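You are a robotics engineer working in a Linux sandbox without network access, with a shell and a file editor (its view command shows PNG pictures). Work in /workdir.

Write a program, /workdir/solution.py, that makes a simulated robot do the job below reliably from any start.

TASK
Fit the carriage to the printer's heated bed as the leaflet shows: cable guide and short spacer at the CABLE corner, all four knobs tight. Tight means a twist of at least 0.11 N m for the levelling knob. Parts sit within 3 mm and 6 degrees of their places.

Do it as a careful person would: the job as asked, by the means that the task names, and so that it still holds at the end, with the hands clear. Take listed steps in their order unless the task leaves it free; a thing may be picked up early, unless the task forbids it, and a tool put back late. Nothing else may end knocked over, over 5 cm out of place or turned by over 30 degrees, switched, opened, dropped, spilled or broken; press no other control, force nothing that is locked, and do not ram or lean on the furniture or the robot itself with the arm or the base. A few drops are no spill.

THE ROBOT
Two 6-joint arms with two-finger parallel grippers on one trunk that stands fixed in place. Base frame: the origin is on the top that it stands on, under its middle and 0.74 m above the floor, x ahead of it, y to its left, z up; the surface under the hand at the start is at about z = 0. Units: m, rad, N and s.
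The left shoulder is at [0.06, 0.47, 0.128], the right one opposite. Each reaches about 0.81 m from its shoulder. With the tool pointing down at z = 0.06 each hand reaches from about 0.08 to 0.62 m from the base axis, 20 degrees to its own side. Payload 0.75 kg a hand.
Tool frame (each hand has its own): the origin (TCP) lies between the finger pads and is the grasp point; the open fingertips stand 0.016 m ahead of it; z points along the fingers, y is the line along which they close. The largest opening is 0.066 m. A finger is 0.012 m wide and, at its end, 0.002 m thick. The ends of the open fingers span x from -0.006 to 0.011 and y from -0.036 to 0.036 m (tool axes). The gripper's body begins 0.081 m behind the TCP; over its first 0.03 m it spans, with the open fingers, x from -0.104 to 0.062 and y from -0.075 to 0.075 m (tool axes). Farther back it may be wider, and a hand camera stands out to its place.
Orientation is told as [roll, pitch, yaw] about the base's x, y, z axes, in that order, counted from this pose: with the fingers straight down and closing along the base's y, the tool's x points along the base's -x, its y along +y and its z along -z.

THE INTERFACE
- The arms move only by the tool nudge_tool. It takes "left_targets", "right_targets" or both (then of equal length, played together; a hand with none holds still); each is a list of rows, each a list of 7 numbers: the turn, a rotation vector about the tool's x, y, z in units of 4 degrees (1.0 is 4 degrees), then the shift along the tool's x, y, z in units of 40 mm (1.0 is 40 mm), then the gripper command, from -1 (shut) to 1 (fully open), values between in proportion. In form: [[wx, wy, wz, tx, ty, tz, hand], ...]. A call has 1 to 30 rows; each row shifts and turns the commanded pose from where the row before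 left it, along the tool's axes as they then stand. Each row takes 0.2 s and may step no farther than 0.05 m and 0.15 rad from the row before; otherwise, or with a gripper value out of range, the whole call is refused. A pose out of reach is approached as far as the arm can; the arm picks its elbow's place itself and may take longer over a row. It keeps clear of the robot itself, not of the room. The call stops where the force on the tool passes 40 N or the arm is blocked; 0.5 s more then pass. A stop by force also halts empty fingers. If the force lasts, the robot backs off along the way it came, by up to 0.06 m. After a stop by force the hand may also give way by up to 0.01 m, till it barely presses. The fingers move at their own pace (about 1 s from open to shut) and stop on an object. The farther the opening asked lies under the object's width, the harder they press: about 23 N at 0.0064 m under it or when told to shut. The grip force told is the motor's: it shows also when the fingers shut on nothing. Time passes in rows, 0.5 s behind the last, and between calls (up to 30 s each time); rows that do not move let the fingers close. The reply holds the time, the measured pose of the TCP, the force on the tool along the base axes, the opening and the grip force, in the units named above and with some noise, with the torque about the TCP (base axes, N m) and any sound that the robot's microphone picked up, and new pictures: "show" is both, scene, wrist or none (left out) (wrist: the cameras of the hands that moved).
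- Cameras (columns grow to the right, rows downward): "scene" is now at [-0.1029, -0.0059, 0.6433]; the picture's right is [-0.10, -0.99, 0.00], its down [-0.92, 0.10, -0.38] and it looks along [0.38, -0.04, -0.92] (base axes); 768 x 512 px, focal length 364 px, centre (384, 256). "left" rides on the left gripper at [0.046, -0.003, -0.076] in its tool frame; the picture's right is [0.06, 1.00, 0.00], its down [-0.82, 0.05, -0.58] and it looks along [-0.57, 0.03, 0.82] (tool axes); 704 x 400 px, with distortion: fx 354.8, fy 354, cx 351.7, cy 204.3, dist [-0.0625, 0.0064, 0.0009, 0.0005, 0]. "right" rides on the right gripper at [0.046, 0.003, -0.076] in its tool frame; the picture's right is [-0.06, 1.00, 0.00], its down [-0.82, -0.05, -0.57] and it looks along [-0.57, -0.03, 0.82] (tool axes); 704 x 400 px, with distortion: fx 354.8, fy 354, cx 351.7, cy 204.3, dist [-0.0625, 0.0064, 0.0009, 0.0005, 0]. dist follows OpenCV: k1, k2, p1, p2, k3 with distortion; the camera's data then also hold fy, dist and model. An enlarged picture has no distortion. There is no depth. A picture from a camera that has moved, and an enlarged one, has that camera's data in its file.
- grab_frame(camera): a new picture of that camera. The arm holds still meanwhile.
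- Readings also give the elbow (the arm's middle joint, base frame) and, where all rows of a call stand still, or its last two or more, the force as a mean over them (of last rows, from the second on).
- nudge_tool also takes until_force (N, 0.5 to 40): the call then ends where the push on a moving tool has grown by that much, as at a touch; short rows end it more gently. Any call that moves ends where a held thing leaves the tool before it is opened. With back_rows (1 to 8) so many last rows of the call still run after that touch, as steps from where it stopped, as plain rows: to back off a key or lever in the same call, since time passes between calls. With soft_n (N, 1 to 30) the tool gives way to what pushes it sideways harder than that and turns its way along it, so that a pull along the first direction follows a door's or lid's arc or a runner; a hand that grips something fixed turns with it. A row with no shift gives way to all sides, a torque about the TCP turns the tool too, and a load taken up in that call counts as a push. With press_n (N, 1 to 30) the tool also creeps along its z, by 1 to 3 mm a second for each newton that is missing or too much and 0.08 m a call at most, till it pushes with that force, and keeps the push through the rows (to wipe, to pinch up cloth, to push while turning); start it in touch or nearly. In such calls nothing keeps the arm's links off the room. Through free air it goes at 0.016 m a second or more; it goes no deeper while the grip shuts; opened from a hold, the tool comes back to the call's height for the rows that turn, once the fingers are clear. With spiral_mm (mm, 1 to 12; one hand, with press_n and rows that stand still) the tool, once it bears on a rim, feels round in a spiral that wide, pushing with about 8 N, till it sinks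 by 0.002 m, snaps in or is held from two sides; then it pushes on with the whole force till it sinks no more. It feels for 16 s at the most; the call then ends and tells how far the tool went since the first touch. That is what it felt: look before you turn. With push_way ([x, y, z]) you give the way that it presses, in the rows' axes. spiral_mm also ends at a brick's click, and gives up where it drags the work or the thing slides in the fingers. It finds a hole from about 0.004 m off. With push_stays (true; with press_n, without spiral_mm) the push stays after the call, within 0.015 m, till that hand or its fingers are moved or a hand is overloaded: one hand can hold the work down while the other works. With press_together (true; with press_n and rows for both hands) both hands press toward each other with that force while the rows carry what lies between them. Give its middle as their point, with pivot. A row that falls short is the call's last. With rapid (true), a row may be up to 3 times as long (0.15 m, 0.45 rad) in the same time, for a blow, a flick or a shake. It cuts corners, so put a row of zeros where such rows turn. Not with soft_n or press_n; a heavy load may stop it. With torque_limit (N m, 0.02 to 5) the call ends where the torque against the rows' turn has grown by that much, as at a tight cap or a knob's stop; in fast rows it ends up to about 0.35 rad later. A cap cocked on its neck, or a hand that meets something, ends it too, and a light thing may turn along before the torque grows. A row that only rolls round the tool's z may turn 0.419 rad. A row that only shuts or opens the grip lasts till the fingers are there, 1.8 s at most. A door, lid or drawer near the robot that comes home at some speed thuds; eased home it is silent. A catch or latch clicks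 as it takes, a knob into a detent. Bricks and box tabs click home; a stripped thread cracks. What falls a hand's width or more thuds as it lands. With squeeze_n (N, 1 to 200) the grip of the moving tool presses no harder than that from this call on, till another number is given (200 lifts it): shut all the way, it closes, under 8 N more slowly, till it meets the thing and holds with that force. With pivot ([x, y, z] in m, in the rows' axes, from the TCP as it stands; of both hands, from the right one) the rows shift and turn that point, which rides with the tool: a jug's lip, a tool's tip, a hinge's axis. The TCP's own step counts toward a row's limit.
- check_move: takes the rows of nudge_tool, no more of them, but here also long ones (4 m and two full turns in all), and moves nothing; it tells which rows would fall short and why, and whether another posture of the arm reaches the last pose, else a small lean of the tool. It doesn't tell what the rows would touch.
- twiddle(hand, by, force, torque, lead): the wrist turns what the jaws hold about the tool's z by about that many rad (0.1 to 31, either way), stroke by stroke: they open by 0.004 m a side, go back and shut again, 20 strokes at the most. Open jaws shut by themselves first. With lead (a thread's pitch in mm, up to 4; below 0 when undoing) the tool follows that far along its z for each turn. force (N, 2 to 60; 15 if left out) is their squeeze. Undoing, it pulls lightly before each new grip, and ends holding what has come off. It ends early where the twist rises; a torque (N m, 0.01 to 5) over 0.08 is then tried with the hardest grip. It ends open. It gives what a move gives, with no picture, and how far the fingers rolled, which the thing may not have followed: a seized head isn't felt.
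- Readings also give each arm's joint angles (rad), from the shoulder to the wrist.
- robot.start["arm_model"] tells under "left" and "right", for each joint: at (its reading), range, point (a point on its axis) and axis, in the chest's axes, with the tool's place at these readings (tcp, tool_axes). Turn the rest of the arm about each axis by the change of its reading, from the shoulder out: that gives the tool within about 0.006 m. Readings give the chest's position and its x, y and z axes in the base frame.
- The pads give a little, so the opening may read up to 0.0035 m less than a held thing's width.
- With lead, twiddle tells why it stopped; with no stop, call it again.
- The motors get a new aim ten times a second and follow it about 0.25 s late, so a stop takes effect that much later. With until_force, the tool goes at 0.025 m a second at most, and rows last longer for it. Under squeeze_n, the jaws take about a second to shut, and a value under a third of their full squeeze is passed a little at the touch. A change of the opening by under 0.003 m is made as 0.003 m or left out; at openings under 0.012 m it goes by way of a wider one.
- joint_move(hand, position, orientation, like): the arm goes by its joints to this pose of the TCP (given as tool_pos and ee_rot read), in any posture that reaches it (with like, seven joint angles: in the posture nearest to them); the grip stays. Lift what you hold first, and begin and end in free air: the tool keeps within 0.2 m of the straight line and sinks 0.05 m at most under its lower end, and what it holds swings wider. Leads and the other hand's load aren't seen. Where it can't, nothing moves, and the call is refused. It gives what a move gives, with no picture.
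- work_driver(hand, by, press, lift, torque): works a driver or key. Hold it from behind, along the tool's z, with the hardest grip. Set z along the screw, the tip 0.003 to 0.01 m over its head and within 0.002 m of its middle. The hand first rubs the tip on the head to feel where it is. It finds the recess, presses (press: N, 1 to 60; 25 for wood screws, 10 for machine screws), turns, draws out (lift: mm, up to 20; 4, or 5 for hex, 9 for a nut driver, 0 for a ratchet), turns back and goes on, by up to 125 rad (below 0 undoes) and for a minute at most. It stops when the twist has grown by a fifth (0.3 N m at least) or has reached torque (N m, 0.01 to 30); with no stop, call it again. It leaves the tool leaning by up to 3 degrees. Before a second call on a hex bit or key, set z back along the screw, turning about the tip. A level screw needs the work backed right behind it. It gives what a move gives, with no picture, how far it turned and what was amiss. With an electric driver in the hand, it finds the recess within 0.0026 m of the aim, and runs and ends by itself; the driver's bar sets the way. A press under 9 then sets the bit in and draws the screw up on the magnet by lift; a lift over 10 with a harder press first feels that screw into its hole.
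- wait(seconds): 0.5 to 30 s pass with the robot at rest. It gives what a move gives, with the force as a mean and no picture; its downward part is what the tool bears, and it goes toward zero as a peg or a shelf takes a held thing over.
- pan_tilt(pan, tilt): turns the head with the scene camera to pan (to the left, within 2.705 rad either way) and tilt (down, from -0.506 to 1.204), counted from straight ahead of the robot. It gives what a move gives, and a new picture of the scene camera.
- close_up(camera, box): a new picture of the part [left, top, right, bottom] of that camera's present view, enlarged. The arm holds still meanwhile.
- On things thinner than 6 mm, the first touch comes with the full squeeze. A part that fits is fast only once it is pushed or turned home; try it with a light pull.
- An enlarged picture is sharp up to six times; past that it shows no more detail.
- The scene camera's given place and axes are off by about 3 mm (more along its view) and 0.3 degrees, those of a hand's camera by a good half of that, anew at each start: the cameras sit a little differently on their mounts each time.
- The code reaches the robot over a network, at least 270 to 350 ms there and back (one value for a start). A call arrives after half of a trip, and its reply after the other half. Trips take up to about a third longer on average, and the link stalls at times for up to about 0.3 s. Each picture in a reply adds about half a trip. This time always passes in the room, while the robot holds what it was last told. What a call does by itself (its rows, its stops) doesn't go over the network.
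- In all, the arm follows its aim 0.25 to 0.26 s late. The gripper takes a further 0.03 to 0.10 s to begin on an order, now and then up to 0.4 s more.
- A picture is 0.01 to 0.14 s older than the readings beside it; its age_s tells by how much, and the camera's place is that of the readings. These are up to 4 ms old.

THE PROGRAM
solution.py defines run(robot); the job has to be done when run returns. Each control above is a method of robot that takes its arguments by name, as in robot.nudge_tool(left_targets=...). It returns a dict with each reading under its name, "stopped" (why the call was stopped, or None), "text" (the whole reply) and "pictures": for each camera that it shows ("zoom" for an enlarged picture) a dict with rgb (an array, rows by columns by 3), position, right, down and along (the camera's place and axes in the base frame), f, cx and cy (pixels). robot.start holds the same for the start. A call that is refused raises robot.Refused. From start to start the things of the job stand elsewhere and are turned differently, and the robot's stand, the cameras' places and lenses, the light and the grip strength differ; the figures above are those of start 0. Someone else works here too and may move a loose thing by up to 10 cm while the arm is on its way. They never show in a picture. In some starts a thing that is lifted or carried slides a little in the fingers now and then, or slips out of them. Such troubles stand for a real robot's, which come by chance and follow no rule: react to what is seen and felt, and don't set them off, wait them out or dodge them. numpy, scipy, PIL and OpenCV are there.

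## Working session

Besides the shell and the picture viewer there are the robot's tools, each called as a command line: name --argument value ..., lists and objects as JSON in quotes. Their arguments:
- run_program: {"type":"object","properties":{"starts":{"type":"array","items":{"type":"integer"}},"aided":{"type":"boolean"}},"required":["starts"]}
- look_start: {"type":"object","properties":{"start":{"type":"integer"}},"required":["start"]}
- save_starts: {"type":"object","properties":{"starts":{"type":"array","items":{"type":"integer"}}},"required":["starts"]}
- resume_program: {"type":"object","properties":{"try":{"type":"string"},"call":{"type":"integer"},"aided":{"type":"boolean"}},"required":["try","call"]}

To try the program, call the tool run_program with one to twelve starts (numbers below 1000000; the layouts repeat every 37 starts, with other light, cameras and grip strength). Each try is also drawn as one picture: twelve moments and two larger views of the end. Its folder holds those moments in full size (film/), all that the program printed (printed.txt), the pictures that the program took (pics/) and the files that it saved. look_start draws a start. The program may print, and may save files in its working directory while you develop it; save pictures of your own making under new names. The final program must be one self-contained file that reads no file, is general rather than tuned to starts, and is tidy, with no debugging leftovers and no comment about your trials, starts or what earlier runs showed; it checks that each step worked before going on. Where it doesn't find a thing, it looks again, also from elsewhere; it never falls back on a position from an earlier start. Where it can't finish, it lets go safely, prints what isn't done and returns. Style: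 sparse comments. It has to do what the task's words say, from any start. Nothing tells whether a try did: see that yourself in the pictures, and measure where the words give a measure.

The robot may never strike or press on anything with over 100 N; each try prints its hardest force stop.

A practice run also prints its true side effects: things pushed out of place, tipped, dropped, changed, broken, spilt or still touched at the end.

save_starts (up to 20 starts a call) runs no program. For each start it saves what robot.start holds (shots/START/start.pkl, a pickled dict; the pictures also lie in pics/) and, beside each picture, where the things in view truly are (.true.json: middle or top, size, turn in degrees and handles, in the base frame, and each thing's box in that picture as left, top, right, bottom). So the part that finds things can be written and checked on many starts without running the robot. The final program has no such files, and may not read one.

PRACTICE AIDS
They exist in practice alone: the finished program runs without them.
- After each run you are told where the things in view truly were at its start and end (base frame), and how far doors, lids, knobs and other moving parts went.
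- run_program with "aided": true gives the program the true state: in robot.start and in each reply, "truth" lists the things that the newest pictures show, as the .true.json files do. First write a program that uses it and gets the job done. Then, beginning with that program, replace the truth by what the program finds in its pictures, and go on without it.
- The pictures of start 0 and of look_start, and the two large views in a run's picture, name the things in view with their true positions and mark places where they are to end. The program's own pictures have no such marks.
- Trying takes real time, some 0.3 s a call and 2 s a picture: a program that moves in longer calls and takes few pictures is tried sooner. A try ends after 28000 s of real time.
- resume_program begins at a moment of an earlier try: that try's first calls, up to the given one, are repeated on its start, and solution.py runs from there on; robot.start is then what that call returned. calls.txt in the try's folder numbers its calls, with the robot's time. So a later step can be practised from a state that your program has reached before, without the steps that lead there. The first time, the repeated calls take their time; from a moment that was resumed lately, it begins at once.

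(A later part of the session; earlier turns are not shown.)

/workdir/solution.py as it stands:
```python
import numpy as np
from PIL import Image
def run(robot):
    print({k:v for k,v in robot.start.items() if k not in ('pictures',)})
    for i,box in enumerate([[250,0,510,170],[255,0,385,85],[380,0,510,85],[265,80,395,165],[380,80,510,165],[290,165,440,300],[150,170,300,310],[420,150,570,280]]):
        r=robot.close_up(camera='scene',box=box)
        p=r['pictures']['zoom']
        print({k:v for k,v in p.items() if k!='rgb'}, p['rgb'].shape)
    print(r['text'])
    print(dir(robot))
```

View /workdir/pics/m0.png

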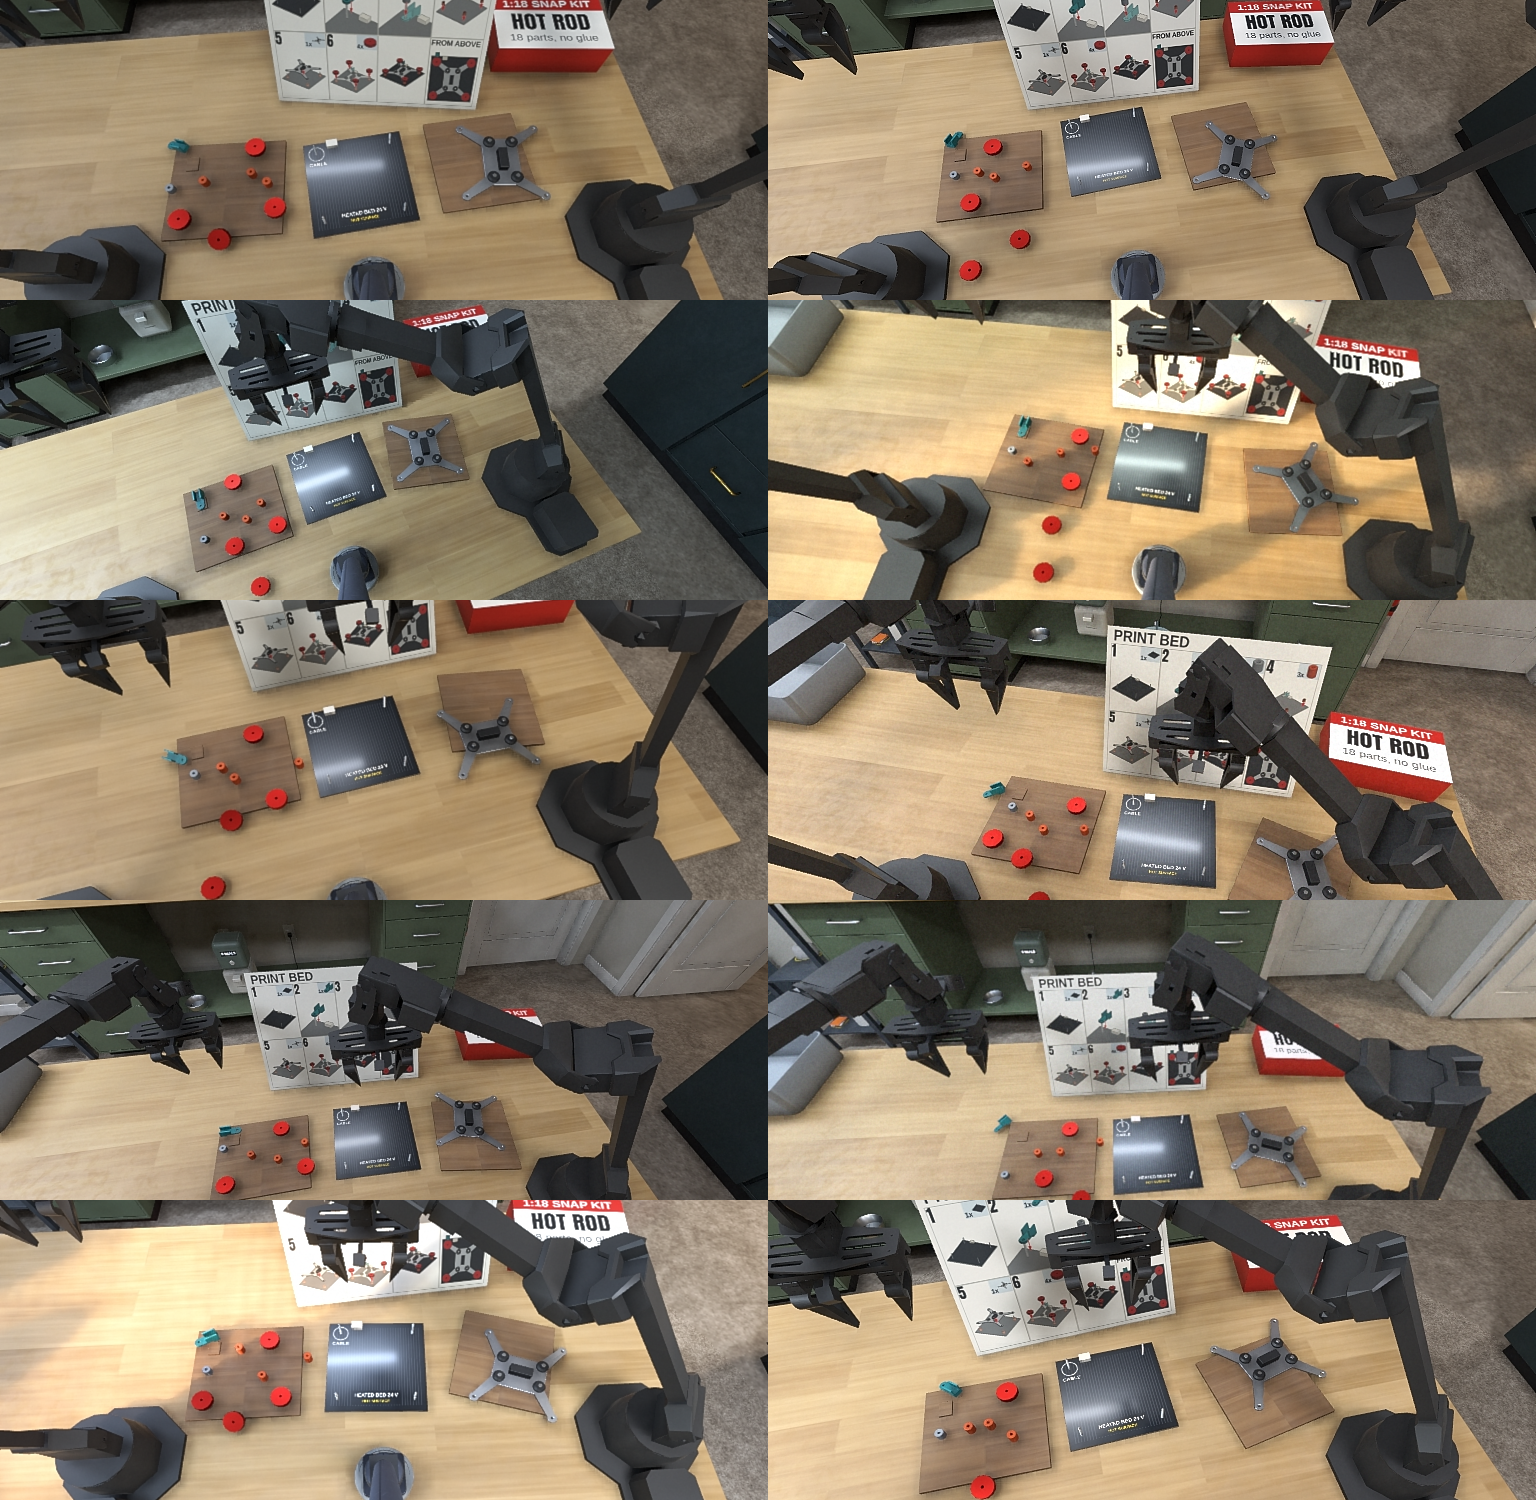

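View /workdir/pics/m1.png

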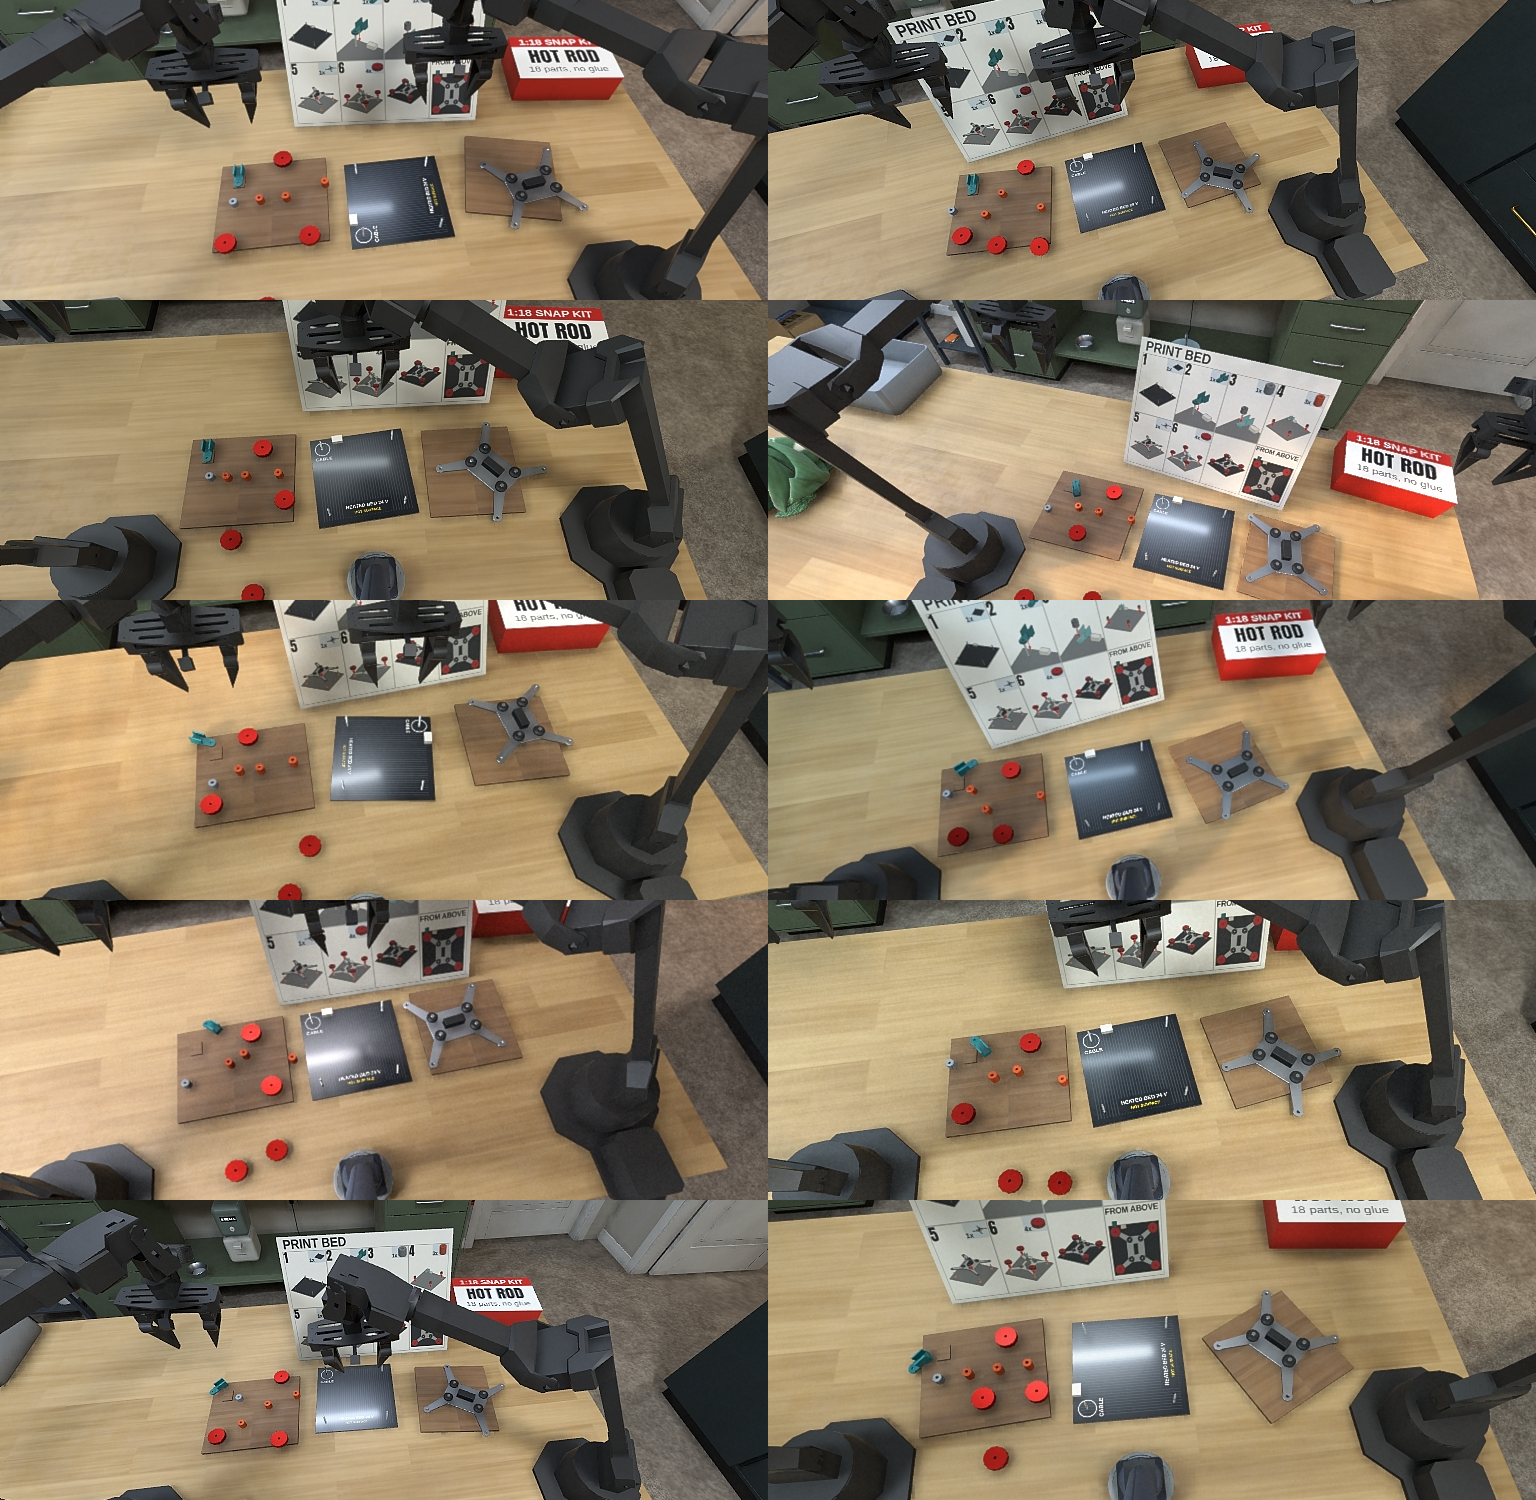

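```bash
mkdir -p /workdir/dev; cd /workdir; cat > dev/base.py <<'EOF'
import numpy as np, pickle, os, time
from scipy.spatial.transform import Rotation as Rot
np.set_printoptions(precision=4, suppress=True, linewidth=200)
R0=np.diag([-1.,1,-1])
def rpy(v): return Rot.from_euler('xyz',v).as_matrix()@R0
def rv(v): return Rot.from_rotvec(v).as_matrix()
def lg(R): return Rot.from_matrix(R).as_rotvec()
LOG=[]
class Arm:
    def __init__(s,robot,side):
        s.robot=robot; s.side=side; s.read(robot.start); s.cp=s.p.copy(); s.cR=s.R.copy(); s.g=1.0
    def read(s,r):
        s.r=r; s.p=np.array(r[s.side+'_tool_pos']); s.R=rpy(r[s.side+'_ee_rot']); s.q=np.array(r[s.side+'_joint angles']); s.F=np.array(r[s.side+'_contact_force']); s.M=np.array(r[s.side+'_moment']); s.w=r[s.side+'_width']
    def rows(s,p,R,g,step=0.03,ast=0.12,n=None):
        w=lg(s.cR.T@R); d=p-s.cp
        n=n or max(1,int(np.ceil(max(np.linalg.norm(d)/step,np.linalg.norm(w)/ast))))
        out=[];Rc=s.cR
        for i in range(n):
            out.append([*(w/n/np.radians(4)),*(Rc.T@d/n/0.04),g]); Rc=Rc@rv(w/n)
        s.cp=np.array(p,float); s.cR=R; s.g=g
        return [[float(x) for x in r] for r in out]
    def go(s,p=None,R=None,g=None,step=0.03,ast=0.12,n=None,hold=0,tag='',**kw):
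        p=s.cp if p is None else np.array(p,float); R=s.cR if R is None else R; g=s.g if g is None else g
        rows=s.rows(p,R,g,step,ast,n)+[[0,0,0,0,0,0,g]]*hold
        while rows:
            r=s.robot.nudge_tool(**{s.side+'_targets':rows[:30]},**kw); rows=rows[30:]
        s.read(r); s.show(tag); LOG.append((tag,s.side,s.cp,s.cR,r))
        return r
    def show(s,tag=''):
        print(tag,s.side,'t',s.r['time_s'],'p',s.p,'err mm',np.round((s.p-s.cp)*1e3,1),'rot deg',np.round(np.degrees(lg(s.R@s.cR.T)),2),'F',s.F,'M',s.M,'w',s.w,'q',s.q,s.r['stopped'] or '')
def yawR(a): return rv([0,0,a])@R0
def dump():
    pickle.dump(LOG,open('log.pkl','wb'))
EOF
cat > dev/e1.py <<'EOF'
def run(robot):
    print(os.getcwd(), os.path.exists('/workdir/dev'))
    L=Arm(robot,'left'); LOG.append(('start','left',L.cp,L.cR,robot.start))
    r=L.go([0.24,0.2,0.14],yawR(-1.0),show='wrist',tag='a')
    print(r['text'])
    L.go(hold=2,tag='hold')
    L.go(hold=2,tag='hold')
    L.go([0.25,0.09,0.10],yawR(-1.1),show='both',tag='b')
    L.go(hold=2,tag='hold')
    for ax in range(3):
        for sg in (1,-1):
            for i in range(6):
                d=np.zeros(3); d[ax]=sg*0.001
                L.go(L.cp+d,tag=f's{ax}{sg}')
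    L.go([0.25,0.05,0.12],yawR(-1.1),show='wrist',tag='c')
    L.go([0.20,0.05,0.16],yawR(-1.1),show='wrist',tag='d')
    L.go([0.20,0.05,0.16],yawR(0),show='wrist',tag='e')
    L.go([0.20,0.05,0.16],yawR(-2.5),show='wrist',tag='f')
    L.go([0.20,0.05,0.10],yawR(-1.1),g=-1,hold=5,show='wrist',tag='g')
    dump()
EOF
cat dev/base.py dev/e1.py > solution.py
```

```text
(no output)
```

run_program --starts '[0]' --aided true

```text
start 0: the program ran to its end; ended at 63 s after 46 calls; force stops 0; side effects: none; picture: runs/003_start0/film.png
truly, at the start (base frame, m): heated bed middle [0.213, 0.011, 0.019], turned -85.0 degrees; cable guide middle [0.324, 0.37, 0.015], turned 154.0 degrees; short spacer middle [0.227, 0.368, 0.015], turned 112.0 degrees; long spacer middle [0.234, 0.304, 0.017], turned -79.0 degrees; long spacer middle [0.243, 0.215, 0.017], turned -1.0 degrees; long spacer middle [0.22, 0.185, 0.017], turned -92.0 degrees; bed carriage middle [0.225, -0.272, 0.018], turned 85.0 degrees; levelling knob middle [0.161, 0.343, 0.015], turned -92.0 degrees; levelling knob middle [0.118, 0.269, 0.013], turned 28.0 degrees; levelling knob middle [0.167, 0.17, 0.015], turned 112.0 degrees; levelling knob middle [0.301, 0.21, 0.015], turned 15.0 degrees; model kit box middle [0.52, -0.43, 0.035], turned -96.0 degrees; spacer board middle [0.223, 0.266, 0.006], turned -92.0 degrees; carriage board middle [0.235, -0.231, 0.004], turned -87.0 degrees; leaflet middle [0.485, -0.055, 0.133], turned -99.0 degrees
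truly, at the end (base frame, m): heated bed middle [0.213, 0.011, 0.019], turned -85.0 degrees; cable guide middle [0.324, 0.37, 0.015], turned 154.0 degrees; short spacer middle [0.227, 0.368, 0.015], turned 112.0 degrees; long spacer middle [0.234, 0.304, 0.017], turned -79.0 degrees; long spacer middle [0.243, 0.215, 0.017], turned -1.0 degrees; long spacer middle [0.22, 0.185, 0.017], turned -92.0 degrees; bed carriage middle [0.225, -0.272, 0.018], turned 85.0 degrees; levelling knob middle [0.161, 0.343, 0.015], turned -92.0 degrees; levelling knob middle [0.118, 0.269, 0.013], turned 28.0 degrees; levelling knob middle [0.167, 0.17, 0.015], turned 112.0 degrees; levelling knob middle [0.301, 0.21, 0.015], turned 15.0 degrees; model kit box middle [0.52, -0.43, 0.035], turned -96.0 degrees; spacer board middle [0.223, 0.266, 0.006], turned -92.0 degrees; carriage board middle [0.235, -0.231, 0.004], turned -87.0 degrees; leaflet middle [0.485, -0.055, 0.133], turned -99.0 degrees
[ 0.7  2.5 -6.9] rot deg [ 1.13 -0.2  -0.06] F [-3.1  6.9 -4.7] M [-0.24 -0.09  0.02] w 0.0659 q [ 1.108  0.291  0.     1.62  -0.014  1.246  0.012] 
s21 left t 41.1 p [0.2508 0.0922 0.0989] err mm [ 0.8  2.2 -7.1] rot deg [ 1.13 -0.2  -0.06] F [-2.   3.8 -3.3] M [-0.3  -0.06 -0.02] w 0.0659 q [ 1.108  0.291  0.     1.618 -0.014  1.248  0.012] 
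s2-1 left t 42.1 p [0.2508 0.0921 0.0991] err mm [ 0.8  2.1 -5.9] rot deg [ 1.03 -0.25 -0.06] F [-3.4  4.3 -2.6] M [-0.09  0.02  0.02] w 0.0659 q [ 1.11   0.291  0.     1.616 -0.014  1.248  0.012] 
s2-1 left t 43.2 p [0.2509 0.092  0.0992] err mm [ 0.9  2.  -4.8] rot deg [ 1.03 -0.25 -0.06] F [-1.1  2.7 -2.1] M [0.11 0.02 0.02] w 0.0659 q [ 1.11   0.291  0.     1.616 -0.014  1.248  0.012] 
s2-1 left t 44.2 p [0.251  0.0919 0.0993] err mm [ 1.   1.9 -3.7] rot deg [ 1.03 -0.25 -0.06] F [-1.1  2.   0. ] M [0.27 0.17 0.02] w 0.0659 q [ 1.108  0.291  0.     1.616 -0.014  1.248  0.012] 
s2-1 left t 45.3 p [0.2514 0.0912 0.0992] err mm [ 1.4  1.2 -2.8] rot deg [ 0.82 -0.35 -0.06] F [-0.2  0.1  1.5] M [ 0.21  0.19 -0.01] w 0.0659 q [ 1.108  0.291  0.     1.616 -0.014  1.246  0.012] 
s2-1 left t 46.4 p [0.2517 0.0908 0.0991] err mm [ 1.7  0.8 -1.9] rot deg [ 0.67 -0.43 -0.06] F [ 0.  -3.2  2.5] M [0.21 0.16 0.05] w 0.0659 q [ 1.108  0.291  0.     1.616 -0.014  1.241  0.012] 
s2-1 left t 47.4 p [0.2519 0.0903 0.0989] err mm [ 1.9  0.3 -1.1] rot deg [ 0.46 -0.54 -0.06] F [ 2.9 -4.2  2.5] M [0.23 0.16 0.01] w 0.0659 q [ 1.108  0.291  0.     1.616 -0.014  1.237  0.012] 
c left t 48.7 p [0.2515 0.0537 0.1178] err mm [ 1.5  3.7 -2.2] rot deg [ 0.57 -0.61 -0.06] F [-4.9 12.2 -2. ] M [-0.22 -0.04 -0.03] w 0.0659 q [ 1.145  0.379  0.     1.417 -0.014  1.349  0.047] 
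d left t 50.3 p [0.2008 0.0508 0.14  ] err mm [  0.8   0.8 -20. ] rot deg [ 2.43  0.02 -0.08] F [ 1.7 -1.3 -6.9] M [-0.27 -0.02 -0.02] w 0.0659 q [ 1.251  0.335  0.     1.41  -0.012  1.438  0.152] 
e left t 53.4 p [0.2003 0.0506 0.145 ] err mm [  0.3   0.6 -15. ] rot deg [ 2.29 -0.12 -0.51] F [ 2.8 -7.1 -1.3] M [0.26 0.   0.  ] w 0.0659 q [ 1.255  0.332  0.     1.4   -0.014  1.449  1.246] 
f left t 58.7 p [0.2008 0.0507 0.1459] err mm [  0.8   0.7 -14.1] rot deg [ 2.18 -0.23  0.36] F [ 1.2 -6.1 -2.1] M [-0.2  -0.13  0.  ] w 0.0659 q [ 1.255  0.328  0.     1.401 -0.016  1.447 -1.239] 
g left t 63.1 p [0.2006 0.0495 0.1014] err mm [ 0.6 -0.5  1.4] rot deg [ 0.41 -0.82 -0.57] F [-1.6 -0.3  4.9] M [ 0.25 -0.05 -0.06] w 0.0 q [ 1.255  0.344  0.     1.529 -0.016  1.271  0.148]
```

```bash
cd /workdir; d=$(ls -d runs/* | tail -1); ls $d $d/pics; cat $d/printed.txt; head $d/calls.txt
```

```text
runs/003_start0:
calls.txt
film
film.png
log.pkl
pics
printed.txt
solution.py

runs/003_start0/pics:
000_left.json
000_left.png
000_right.json
000_right.png
000_scene.json
000_scene.png
001_left.json
001_left.png
005_left.json
005_left.png
005_scene.json
005_scene.png
050_left.json
050_left.png
051_left.json
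051_left.png
052_left.json
052_left.png
054_left.json
054_left.png
056_left.json
056_left.png
/workdir/runs/003_start0 True
a left t 2.7 p [0.2394 0.2045 0.1414] err mm [-0.6  4.5  1.4] rot deg [ 0.61 -0.42  0.57] F [-5.   6.6 -0.7] M [0.23 0.13 0.03] w 0.0659 q [ 0.984 -0.079  0.     1.957 -0.012  1.271 -0.002] 
time_s: 2.7
left_tool_pos: [0.2394, 0.2045, 0.1414]
left_ee_rot: [0.012, 0.005, -0.99]
left_contact_force: [-5.0, 6.6, -0.7]
left_moment: [0.23, 0.13, 0.03]
left_width: 0.0659
left_grip_force: 0.0
left_joint angles: [0.984, -0.079, 0.0, 1.957, -0.012, 1.271, -0.002]
left_elbow: [0.08, 0.4401, 0.432]
right_tool_pos: [0.396, -0.4704, 0.2052]
right_ee_rot: [0.002, 0.009, -0.005]
right_contact_force: [-1.7, -0.9, -2.4]
right_moment: [0.1, -0.08, -0.02]
right_width: 0.0659
right_grip_force: 0.1
right_joint angles: [-0.002, -0.068, 0.0, 1.728, 0.002, 1.492, 0.002]
right_elbow: [0.0991, -0.4702, 0.4311]
left joints allow a turn about the tool's z of: [2.967, -2.967]
chest position: [0.0, 0.0, 0.1282]
chest axes: [[1.0, 0.0, 0.0], [0.0, 1.0, 0.0], [0.0, 0.0, 1.0]]
head pan, tilt: [-0.103, 1.18]
hold left t 4.4 p [0.2388 0.2033 0.1407] err mm [-1.2  3.3  0.7] rot deg [ 0.71 -0.36  0.4 ] F [-4.1  7.7 -1.5] M [0.2  0.14 0.03] w 0.0659 q [ 0.988 -0.075  0.     1.957 -0.012  1.269 -0.002] 
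hold left t 5.8 p [0.2389 0.203  0.1408] err mm [-1.1  3.   0.8] rot deg [ 0.71 -0.36  0.4 ] F [-4.2  6.5 -0.5] M [0.19 0.18 0.02] w 0.0659 q [ 0.988 -0.075  0.     1.955 -0.012  1.269 -0.002] 
b left t 7.5 p [0.2509 0.0951 0.098 ] err mm [ 0.9  5.1 -2. ] rot deg [ 0.8  -0.43  0.11] F [-5.1  9.5  0.1] M [ 0.31  0.08 -0.06] w 0.0659 q [ 1.107  0.281  0.     1.637 -0.014  1.232  0.012] 
hold left t 9.3 p [0.2512 0.0938 0.0981] err mm [ 1.2  3.8 -1.9] rot deg [ 0.57 -0.48  0.11] F [-4.5  9.7 -0.6] M [ 0.16  0.01 -0.01] w 0.0659 q [ 1.107  0.283  0.     1.634 -0.014  1.232  0.012] 
s01 left t 10.3 p [0.2517 0.0924 0.0984] err mm [ 0.7  2.4 -1.6] rot deg [ 0.47 -0.53  0.11] F [-6.  10.7 -0.9] M [ 0.   -0.12 -0.01] w 0.0659 q [ 1.107  0.284  0.     1.628 -0.014  1.232  0.012] 
s01 left t 11.4 p [0.2519 0.092  0.0979] err mm [-0.1  2.  -2.1] rot deg [ 0.47 -0.53  0.11] F [-4.9 10.9 -1.1] M [ 0.06 -0.01  0.01] w 0.0659 q [ 1.107  0.288  0.     1.627 -0.014  1.232  0.012] 
s01 left t 12.4 p [0.2521 0.0919 0.0984] err mm [-0.9  1.9 -1.6] rot deg [ 0.47 -0.53 -0.  ] F [-6.3 11.1 -1.1] M [-0.06 -0.09  0.01] w 0.0659 q [ 1.107  0.288  0.     1.625 -0.014  1.232  0.01 ] 
s01 left t 13.5 p [0.2531 0.0916 0.0986] err mm [-0.9  1.6 -1.4] rot deg [ 0.41 -0.56 -0.  ] F [-5.6  9.5 -2.3] M [-0.18 -0.16  0.01] w 0.0659 q [ 1.105  0.288  0.     1.623 -0.014  1.232  0.009] 
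s01 left t 14.5 p [0.2538 0.0919 0.0988] err mm [-1.2  1.9 -1.2] rot deg [ 0.41 -0.56 -0.  ] F [-5.6  9.8 -1.5] M [-0.21 -0.18  0.01] w 0.0659 q [ 1.103  0.288  0.     1.623 -0.014  1.232  0.007] 
s01 left t 15.6 p [0.2553 0.0911 0.099 ] err mm [-0.7  1.1 -1. ] rot deg [ 0.31 -0.61 -0.  ] F [-7.1 11.  -1.3] M [-0.19 -0.15  0.  ] w 0.0659 q [ 1.101  0.293  0.     1.616 -0.014  1.234  0.003] 
s0-1 left t 16.6 p [0.2557 0.0911 0.099 ] err mm [ 0.7  1.1 -1. ] rot deg [ 0.31 -0.61 -0.  ] F [-4.1  6.5  1.2] M [ 0.03 -0.04  0.02] w 0.0659 q [ 1.1    0.293  0.     1.616 -0.014  1.234  0.003] 
s0-1 left t 17.7 p [0.2557 0.0911 0.0989] err mm [ 1.7  1.1 -1.1] rot deg [ 0.31 -0.61 -0.  ] F [-3.7  8.2  0.2] M [ 0.04 -0.06  0.  ] w 0.0659 q [ 1.1    0.293  0.     1.614 -0.014  1.234  0.003] 
s0-1 left t 18.7 p [0.2557 0.091  0.0989] err mm [ 2.7  1.  -1.1] rot deg [ 0.31 -0.61 -0.  ] F [-0.4  0.3  1.2] M [ 0.15  0.02 -0.01] w 0.0659 q [ 1.1    0.293  0.     1.614 -0.014  1.234  0.003] 
s0-1 left t 19.8 p [0.2555 0.091  0.0987] err mm [ 3.5  1.  -1.3] rot deg [ 0.41 -0.56 -0.06] F [ 2.1 -1.9  3.7] M [ 0.23  0.02 -0.03] w 0.0659 q [ 1.1    0.293  0.     1.616 -0.014  1.234  0.003] 
s0-1 left t 20.9 p [0.2536 0.0907 0.0977] err mm [ 2.6  0.7 -2.3] rot deg [ 0.46 -0.54 -0.06] F [ 2.8 -3.8  3. ] M [ 0.2   0.04 -0.03] w 0.0659 q [ 1.105  0.293  0.     1.618 -0.012  1.234  0.007] 
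s0-1 left t 21.9 p [0.2525 0.091  0.0969] err mm [ 2.5  1.  -3.1] rot deg [ 0.57 -0.48 -0.12] F [ 3.7 -5.   1.7] M [ 0.23  0.08 -0.04] w 0.0659 q [ 1.107  0.293  0.     1.621 -0.012  1.232  0.009] 
s11 left t 23.0 p [0.2522 0.0916 0.0963] err mm [ 2.2  0.6 -3.7] rot deg [ 0.67 -0.43 -0.06] F [ 3.3 -5.7  1.8] M [ 0.13  0.   -0.06] w 0.0659 q [ 1.107  0.293  0.     1.623 -0.012  1.232  0.009] 
s11 left t 24.0 p [0.2519 0.0921 0.0958] err mm [ 1.9  0.1 -4.2] rot deg [ 0.77 -0.38 -0.06] F [ 4.9 -6.8  2.1] M [ 0.04  0.   -0.03] w 0.0659 q [ 1.107  0.293  0.     1.625 -0.012  1.232  0.009] 
s11 left t 25.1 p [0.2508 0.0939 0.0938] err mm [ 0.8  0.9 -6.2] rot deg [ 1.13 -0.2  -0.06] F [ 4.4 -8.5  2.3] M [ 0.19  0.05 -0.02] w 0.0659 q [ 1.107  0.293  0.     1.634 -0.012  1.23   0.009] 
s11 left t 26.1 p [0.2506 0.0942 0.0934] err mm [ 0.6  0.2 -6.6] rot deg [ 1.13 -0.2  -0.06] F [ 4.3 -9.6  1.9] M [ 0.26  0.11 -0.01] w 0.0659 q [ 1.107  0.293  0.     1.635 -0.012  1.23   0.009] 
s11 left t 27.2 p [0.2503 0.0955 0.0922] err mm [ 0.3  0.5 -7.8] rot deg [ 1.38 -0.07 -0.06] F [  4.7 -10.6   0.7] M [0.27 0.07 0.05] w 0.0659 q [ 1.107  0.293  0.     1.641 -0.012  1.23   0.009] 
s11 left t 28.2 p [0.2501 0.0964 0.0911] err mm [ 0.1  0.4 -8.9] rot deg [ 1.44 -0.04 -0.01] F [  5.1 -11.1   0.8] M [0.24 0.18 0.07] w 0.0659 q [ 1.107  0.293  0.     1.644 -0.012  1.229  0.009] 
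s1-1 left t 29.3 p [0.2501 0.0966 0.091 ] err mm [ 0.1  1.6 -9. ] rot deg [ 1.44 -0.04 -0.01] F [ 3.6 -6.8 -0.7] M [0.11 0.15 0.06] w 0.0659 q [ 1.107  0.291  0.     1.644 -0.012  1.229  0.009] 
s1-1 left t 30.4 p [0.2501 0.0965 0.0912] err mm [ 0.1  2.5 -8.8] rot deg [ 1.44 -0.04 -0.01] F [-0.3  2.5 -4.3] M [-0.1   0.02 -0.01] w 0.0659 q [ 1.107  0.291  0.     1.644 -0.012  1.229  0.009] 
s1-1 left t 31.5 p [0.2505 0.096  0.0921] err mm [ 0.5  3.  -7.9] rot deg [ 1.38 -0.07 -0.01] F [-3.2  6.2 -3.4] M [-0.25 -0.05  0.04] w 0.0659 q [ 1.107  0.291  0.     1.642 -0.012  1.229  0.009] 
s1-1 left t 32.6 p [0.2507 0.0955 0.0928] err mm [ 0.7  3.5 -7.2] rot deg [ 1.23 -0.14  0.05] F [-2.6  7.  -3.3] M [-0.09  0.03 -0.01] w 0.0659 q [ 1.107  0.291  0.     1.639 -0.012  1.229  0.009] 
s1-1 left t 33.6 p [0.2506 0.0944 0.0931] err mm [ 0.6  3.4 -6.9] rot deg [ 1.13 -0.2  -0.12] F [-2.3  7.1 -4. ] M [-0.24 -0.06 -0.03] w 0.0659 q [ 1.107  0.291  0.     1.637 -0.012  1.23   0.01 ] 
s1-1 left t 34.6 p [0.2504 0.0938 0.0943] err mm [ 0.4  3.8 -5.7] rot deg [ 1.03 -0.25 -0.12] F [-3.6  8.  -4.2] M [-0.24 -0.1  -0.02] w 0.0659 q [ 1.108  0.291  0.     1.634 -0.014  1.232  0.01 ] 
s21 left t 35.7 p [0.2509 0.0925 0.0963] err mm [ 0.9  2.5 -4.7] rot deg [ 0.87 -0.33 -0.06] F [-3.   8.7 -2.7] M [-0.27 -0.09  0.01] w 0.0659 q [ 1.108  0.291  0.     1.627 -0.014  1.234  0.012] 
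s21 left t 36.8 p [0.2506 0.0929 0.0964] err mm [ 0.6  2.9 -5.6] rot deg [ 0.98 -0.28 -0.06] F [-2.6  6.3 -3.3] M [-0.31 -0.04  0.01] w 0.0659 q [ 1.108  0.291  0.     1.627 -0.014  1.237  0.012] 
s21 left t 37.8 p [0.2508 0.0925 0.0973] err mm [ 0.8  2.5 -5.7] rot deg [ 0.98 -0.28 -0.06] F [-2.7  8.  -4.8] M [-0.27 -0.1   0.  ] w 0.0659 q [ 1.108  0.291  0.     1.623 -0.014  1.241  0.012] 
s21 left t 38.9 p [0.2508 0.0923 0.0976] err mm [ 0.8  2.3 -6.4] rot deg [ 0.95 -0.35 -0.06] F [-2.9  7.6 -3.9] M [-0.29 -0.1  -0.02] w 0.0659 q [ 1.108  0.291  0.     1.621 -0.014  1.241  0.012] 
s21 left t 40.0 p [0.2507 0.0925 0.0981] err mm [ 0.7  2.5 -6.9] rot deg [ 1.13 -0.2  -0.06] F [-3.1  6.9 -4.7] M [-0.24 -0.09  0.02] w 0.0659 q [ 1.108  0.291  0.     1.62  -0.014  1.246  0.012] 
s21 left t 41.1 p [0.2508 0.0922 0.0989] err mm [ 0.8  2.2 -7.1] rot deg [ 1.13 -0.2  -0.06] F [-2.   3.8 -3.3] M [-0.3  -0.06 -0.02] w 0.0659 q [ 1.108  0.291  0.     1.618 -0.014  1.248  0.012] 
s2-1 left t 42.1 p [0.2508 0.0921 0.0991] err mm [ 0.8  2.1 -5.9] rot deg [ 1.03 -0.25 -0.06] F [-3.4  4.3 -2.6] M [-0.09  0.02  0.02] w 0.0659 q [ 1.11   0.291  0.     1.616 -0.014  1.248  0.012] 
s2-1 left t 43.2 p [0.2509 0.092  0.0992] err mm [ 0.9  2.  -4.8] rot deg [ 1.03 -0.25 -0.06] F [-1.1  2.7 -2.1] M [0.11 0.02 0.02] w 0.0659 q [ 1.11   0.291  0.     1.616 -0.014  1.248  0.012] 
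s2-1 left t 44.2 p [0.251  0.0919 0.0993] err mm [ 1.   1.9 -3.7] rot deg [ 1.03 -0.25 -0.06] F [-1.1  2.   0. ] M [0.27 0.17 0.02] w 0.0659 q [ 1.108  0.291  0.     1.616 -0.014  1.248  0.012] 
s2-1 left t 45.3 p [0.2514 0.0912 0.0992] err mm [ 1.4  1.2 -2.8] rot deg [ 0.82 -0.35 -0.06] F [-0.2  0.1  1.5] M [ 0.21  0.19 -0.01] w 0.0659 q [ 1.108  0.291  0.     1.616 -0.014  1.246  0.012] 
s2-1 left t 46.4 p [0.2517 0.0908 0.0991] err mm [ 1.7  0.8 -1.9] rot deg [ 0.67 -0.43 -0.06] F [ 0.  -3.2  2.5] M [0.21 0.16 0.05] w 0.0659 q [ 1.108  0.291  0.     1.616 -0.014  1.241  0.012] 
s2-1 left t 47.4 p [0.2519 0.0903 0.0989] err mm [ 1.9  0.3 -1.1] rot deg [ 0.46 -0.54 -0.06] F [ 2.9 -4.2  2.5] M [0.23 0.16 0.01] w 0.0659 q [ 1.108  0.291  0.     1.616 -0.014  1.237  0.012] 
c left t 48.7 p [0.2515 0.0537 0.1178] err mm [ 1.5  3.7 -2.2] rot deg [ 0.57 -0.61 -0.06] F [-4.9 12.2 -2. ] M [-0.22 -0.04 -0.03] w 0.0659 q [ 1.145  0.379  0.     1.417 -0.014  1.349  0.047] 
d left t 50.3 p [0.2008 0.0508 0.14  ] err mm [  0.8   0.8 -20. ] rot deg [ 2.43  0.02 -0.08] F [ 1.7 -1.3 -6.9] M [-0.27 -0.02 -0.02] w 0.0659 q [ 1.251  0.335  0.     1.41  -0.012  1.438  0.152] 
e left t 53.4 p [0.2003 0.0506 0.145 ] err mm [  0.3   0.6 -15. ] rot deg [ 2.29 -0.12 -0.51] F [ 2.8 -7.1 -1.3] M [0.26 0.   0.  ] w 0.0659 q [ 1.255  0.332  0.     1.4   -0.014  1.449  1.246] 
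f left t 58.7 p [0.2008 0.0507 0.1459] err mm [  0.8   0.7 -14.1] rot deg [ 2.18 -0.23  0.36] F [ 1.2 -6.1 -2.1] M [-0.2  -0.13  0.  ] w 0.0659 q [ 1.255  0.328  0.     1.401 -0.016  1.447 -1.239] 
g left t 63.1 p [0.2006 0.0495 0.1014] err mm [ 0.6 -0.5  1.4] rot deg [ 0.41 -0.82 -0.57] F [-1.6 -0.3  4.9] M [ 0.25 -0.05 -0.06] w 0.0 q [ 1.255  0.344  0.     1.529 -0.016  1.271  0.148] 
1 2.7 s nudge_tool
2 4.4 s nudge_tool
3 5.8 s nudge_tool
4 7.5 s nudge_tool
5 9.3 s nudge_tool
6 10.3 s nudge_tool
7 11.4 s nudge_tool
8 12.4 s nudge_tool
9 13.5 s nudge_tool
10 14.5 s nudge_tool
```

```bash
cd /workdir; cat > dev/mont.py <<'EOF'
import sys
from PIL import Image, ImageDraw
def mont(files,out,cols=2,scale=1.0):
    ims=[Image.open(f).convert('RGB') for f in files]
    w=int(max(i.width for i in ims)*scale); h=int(max(i.height for i in ims)*scale)
    W=Image.new('RGB',(w*cols,h*((len(ims)+cols-1)//cols)))
    for k,(i,f) in enumerate(zip(ims,files)):
        i=i.resize((int(i.width*scale),int(i.height*scale)),Image.LANCZOS)
        ImageDraw.Draw(i).text((3,3),f.split('/')[-1][:-4],fill=(255,255,0))
        W.paste(i,((k%cols)*w,(k//cols)*h))
    W.save(out)
if __name__=='__main__':
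    mont(sys.argv[4:],sys.argv[1],int(sys.argv[2]),float(sys.argv[3]))
EOF
python3 dev/mont.py pics/a.png 2 1 runs/003_start0/pics/0{01,05,5?}_left.png runs/003_start0/pics/005_scene.png; ls runs/003_start0/pics
```

```text
000_left.json
000_left.png
000_right.json
000_right.png
000_scene.json
000_scene.png
001_left.json
001_left.png
005_left.json
005_left.png
005_scene.json
005_scene.png
050_left.json
050_left.png
051_left.json
051_left.png
052_left.json
052_left.png
054_left.json
054_left.png
056_left.json
056_left.png
```

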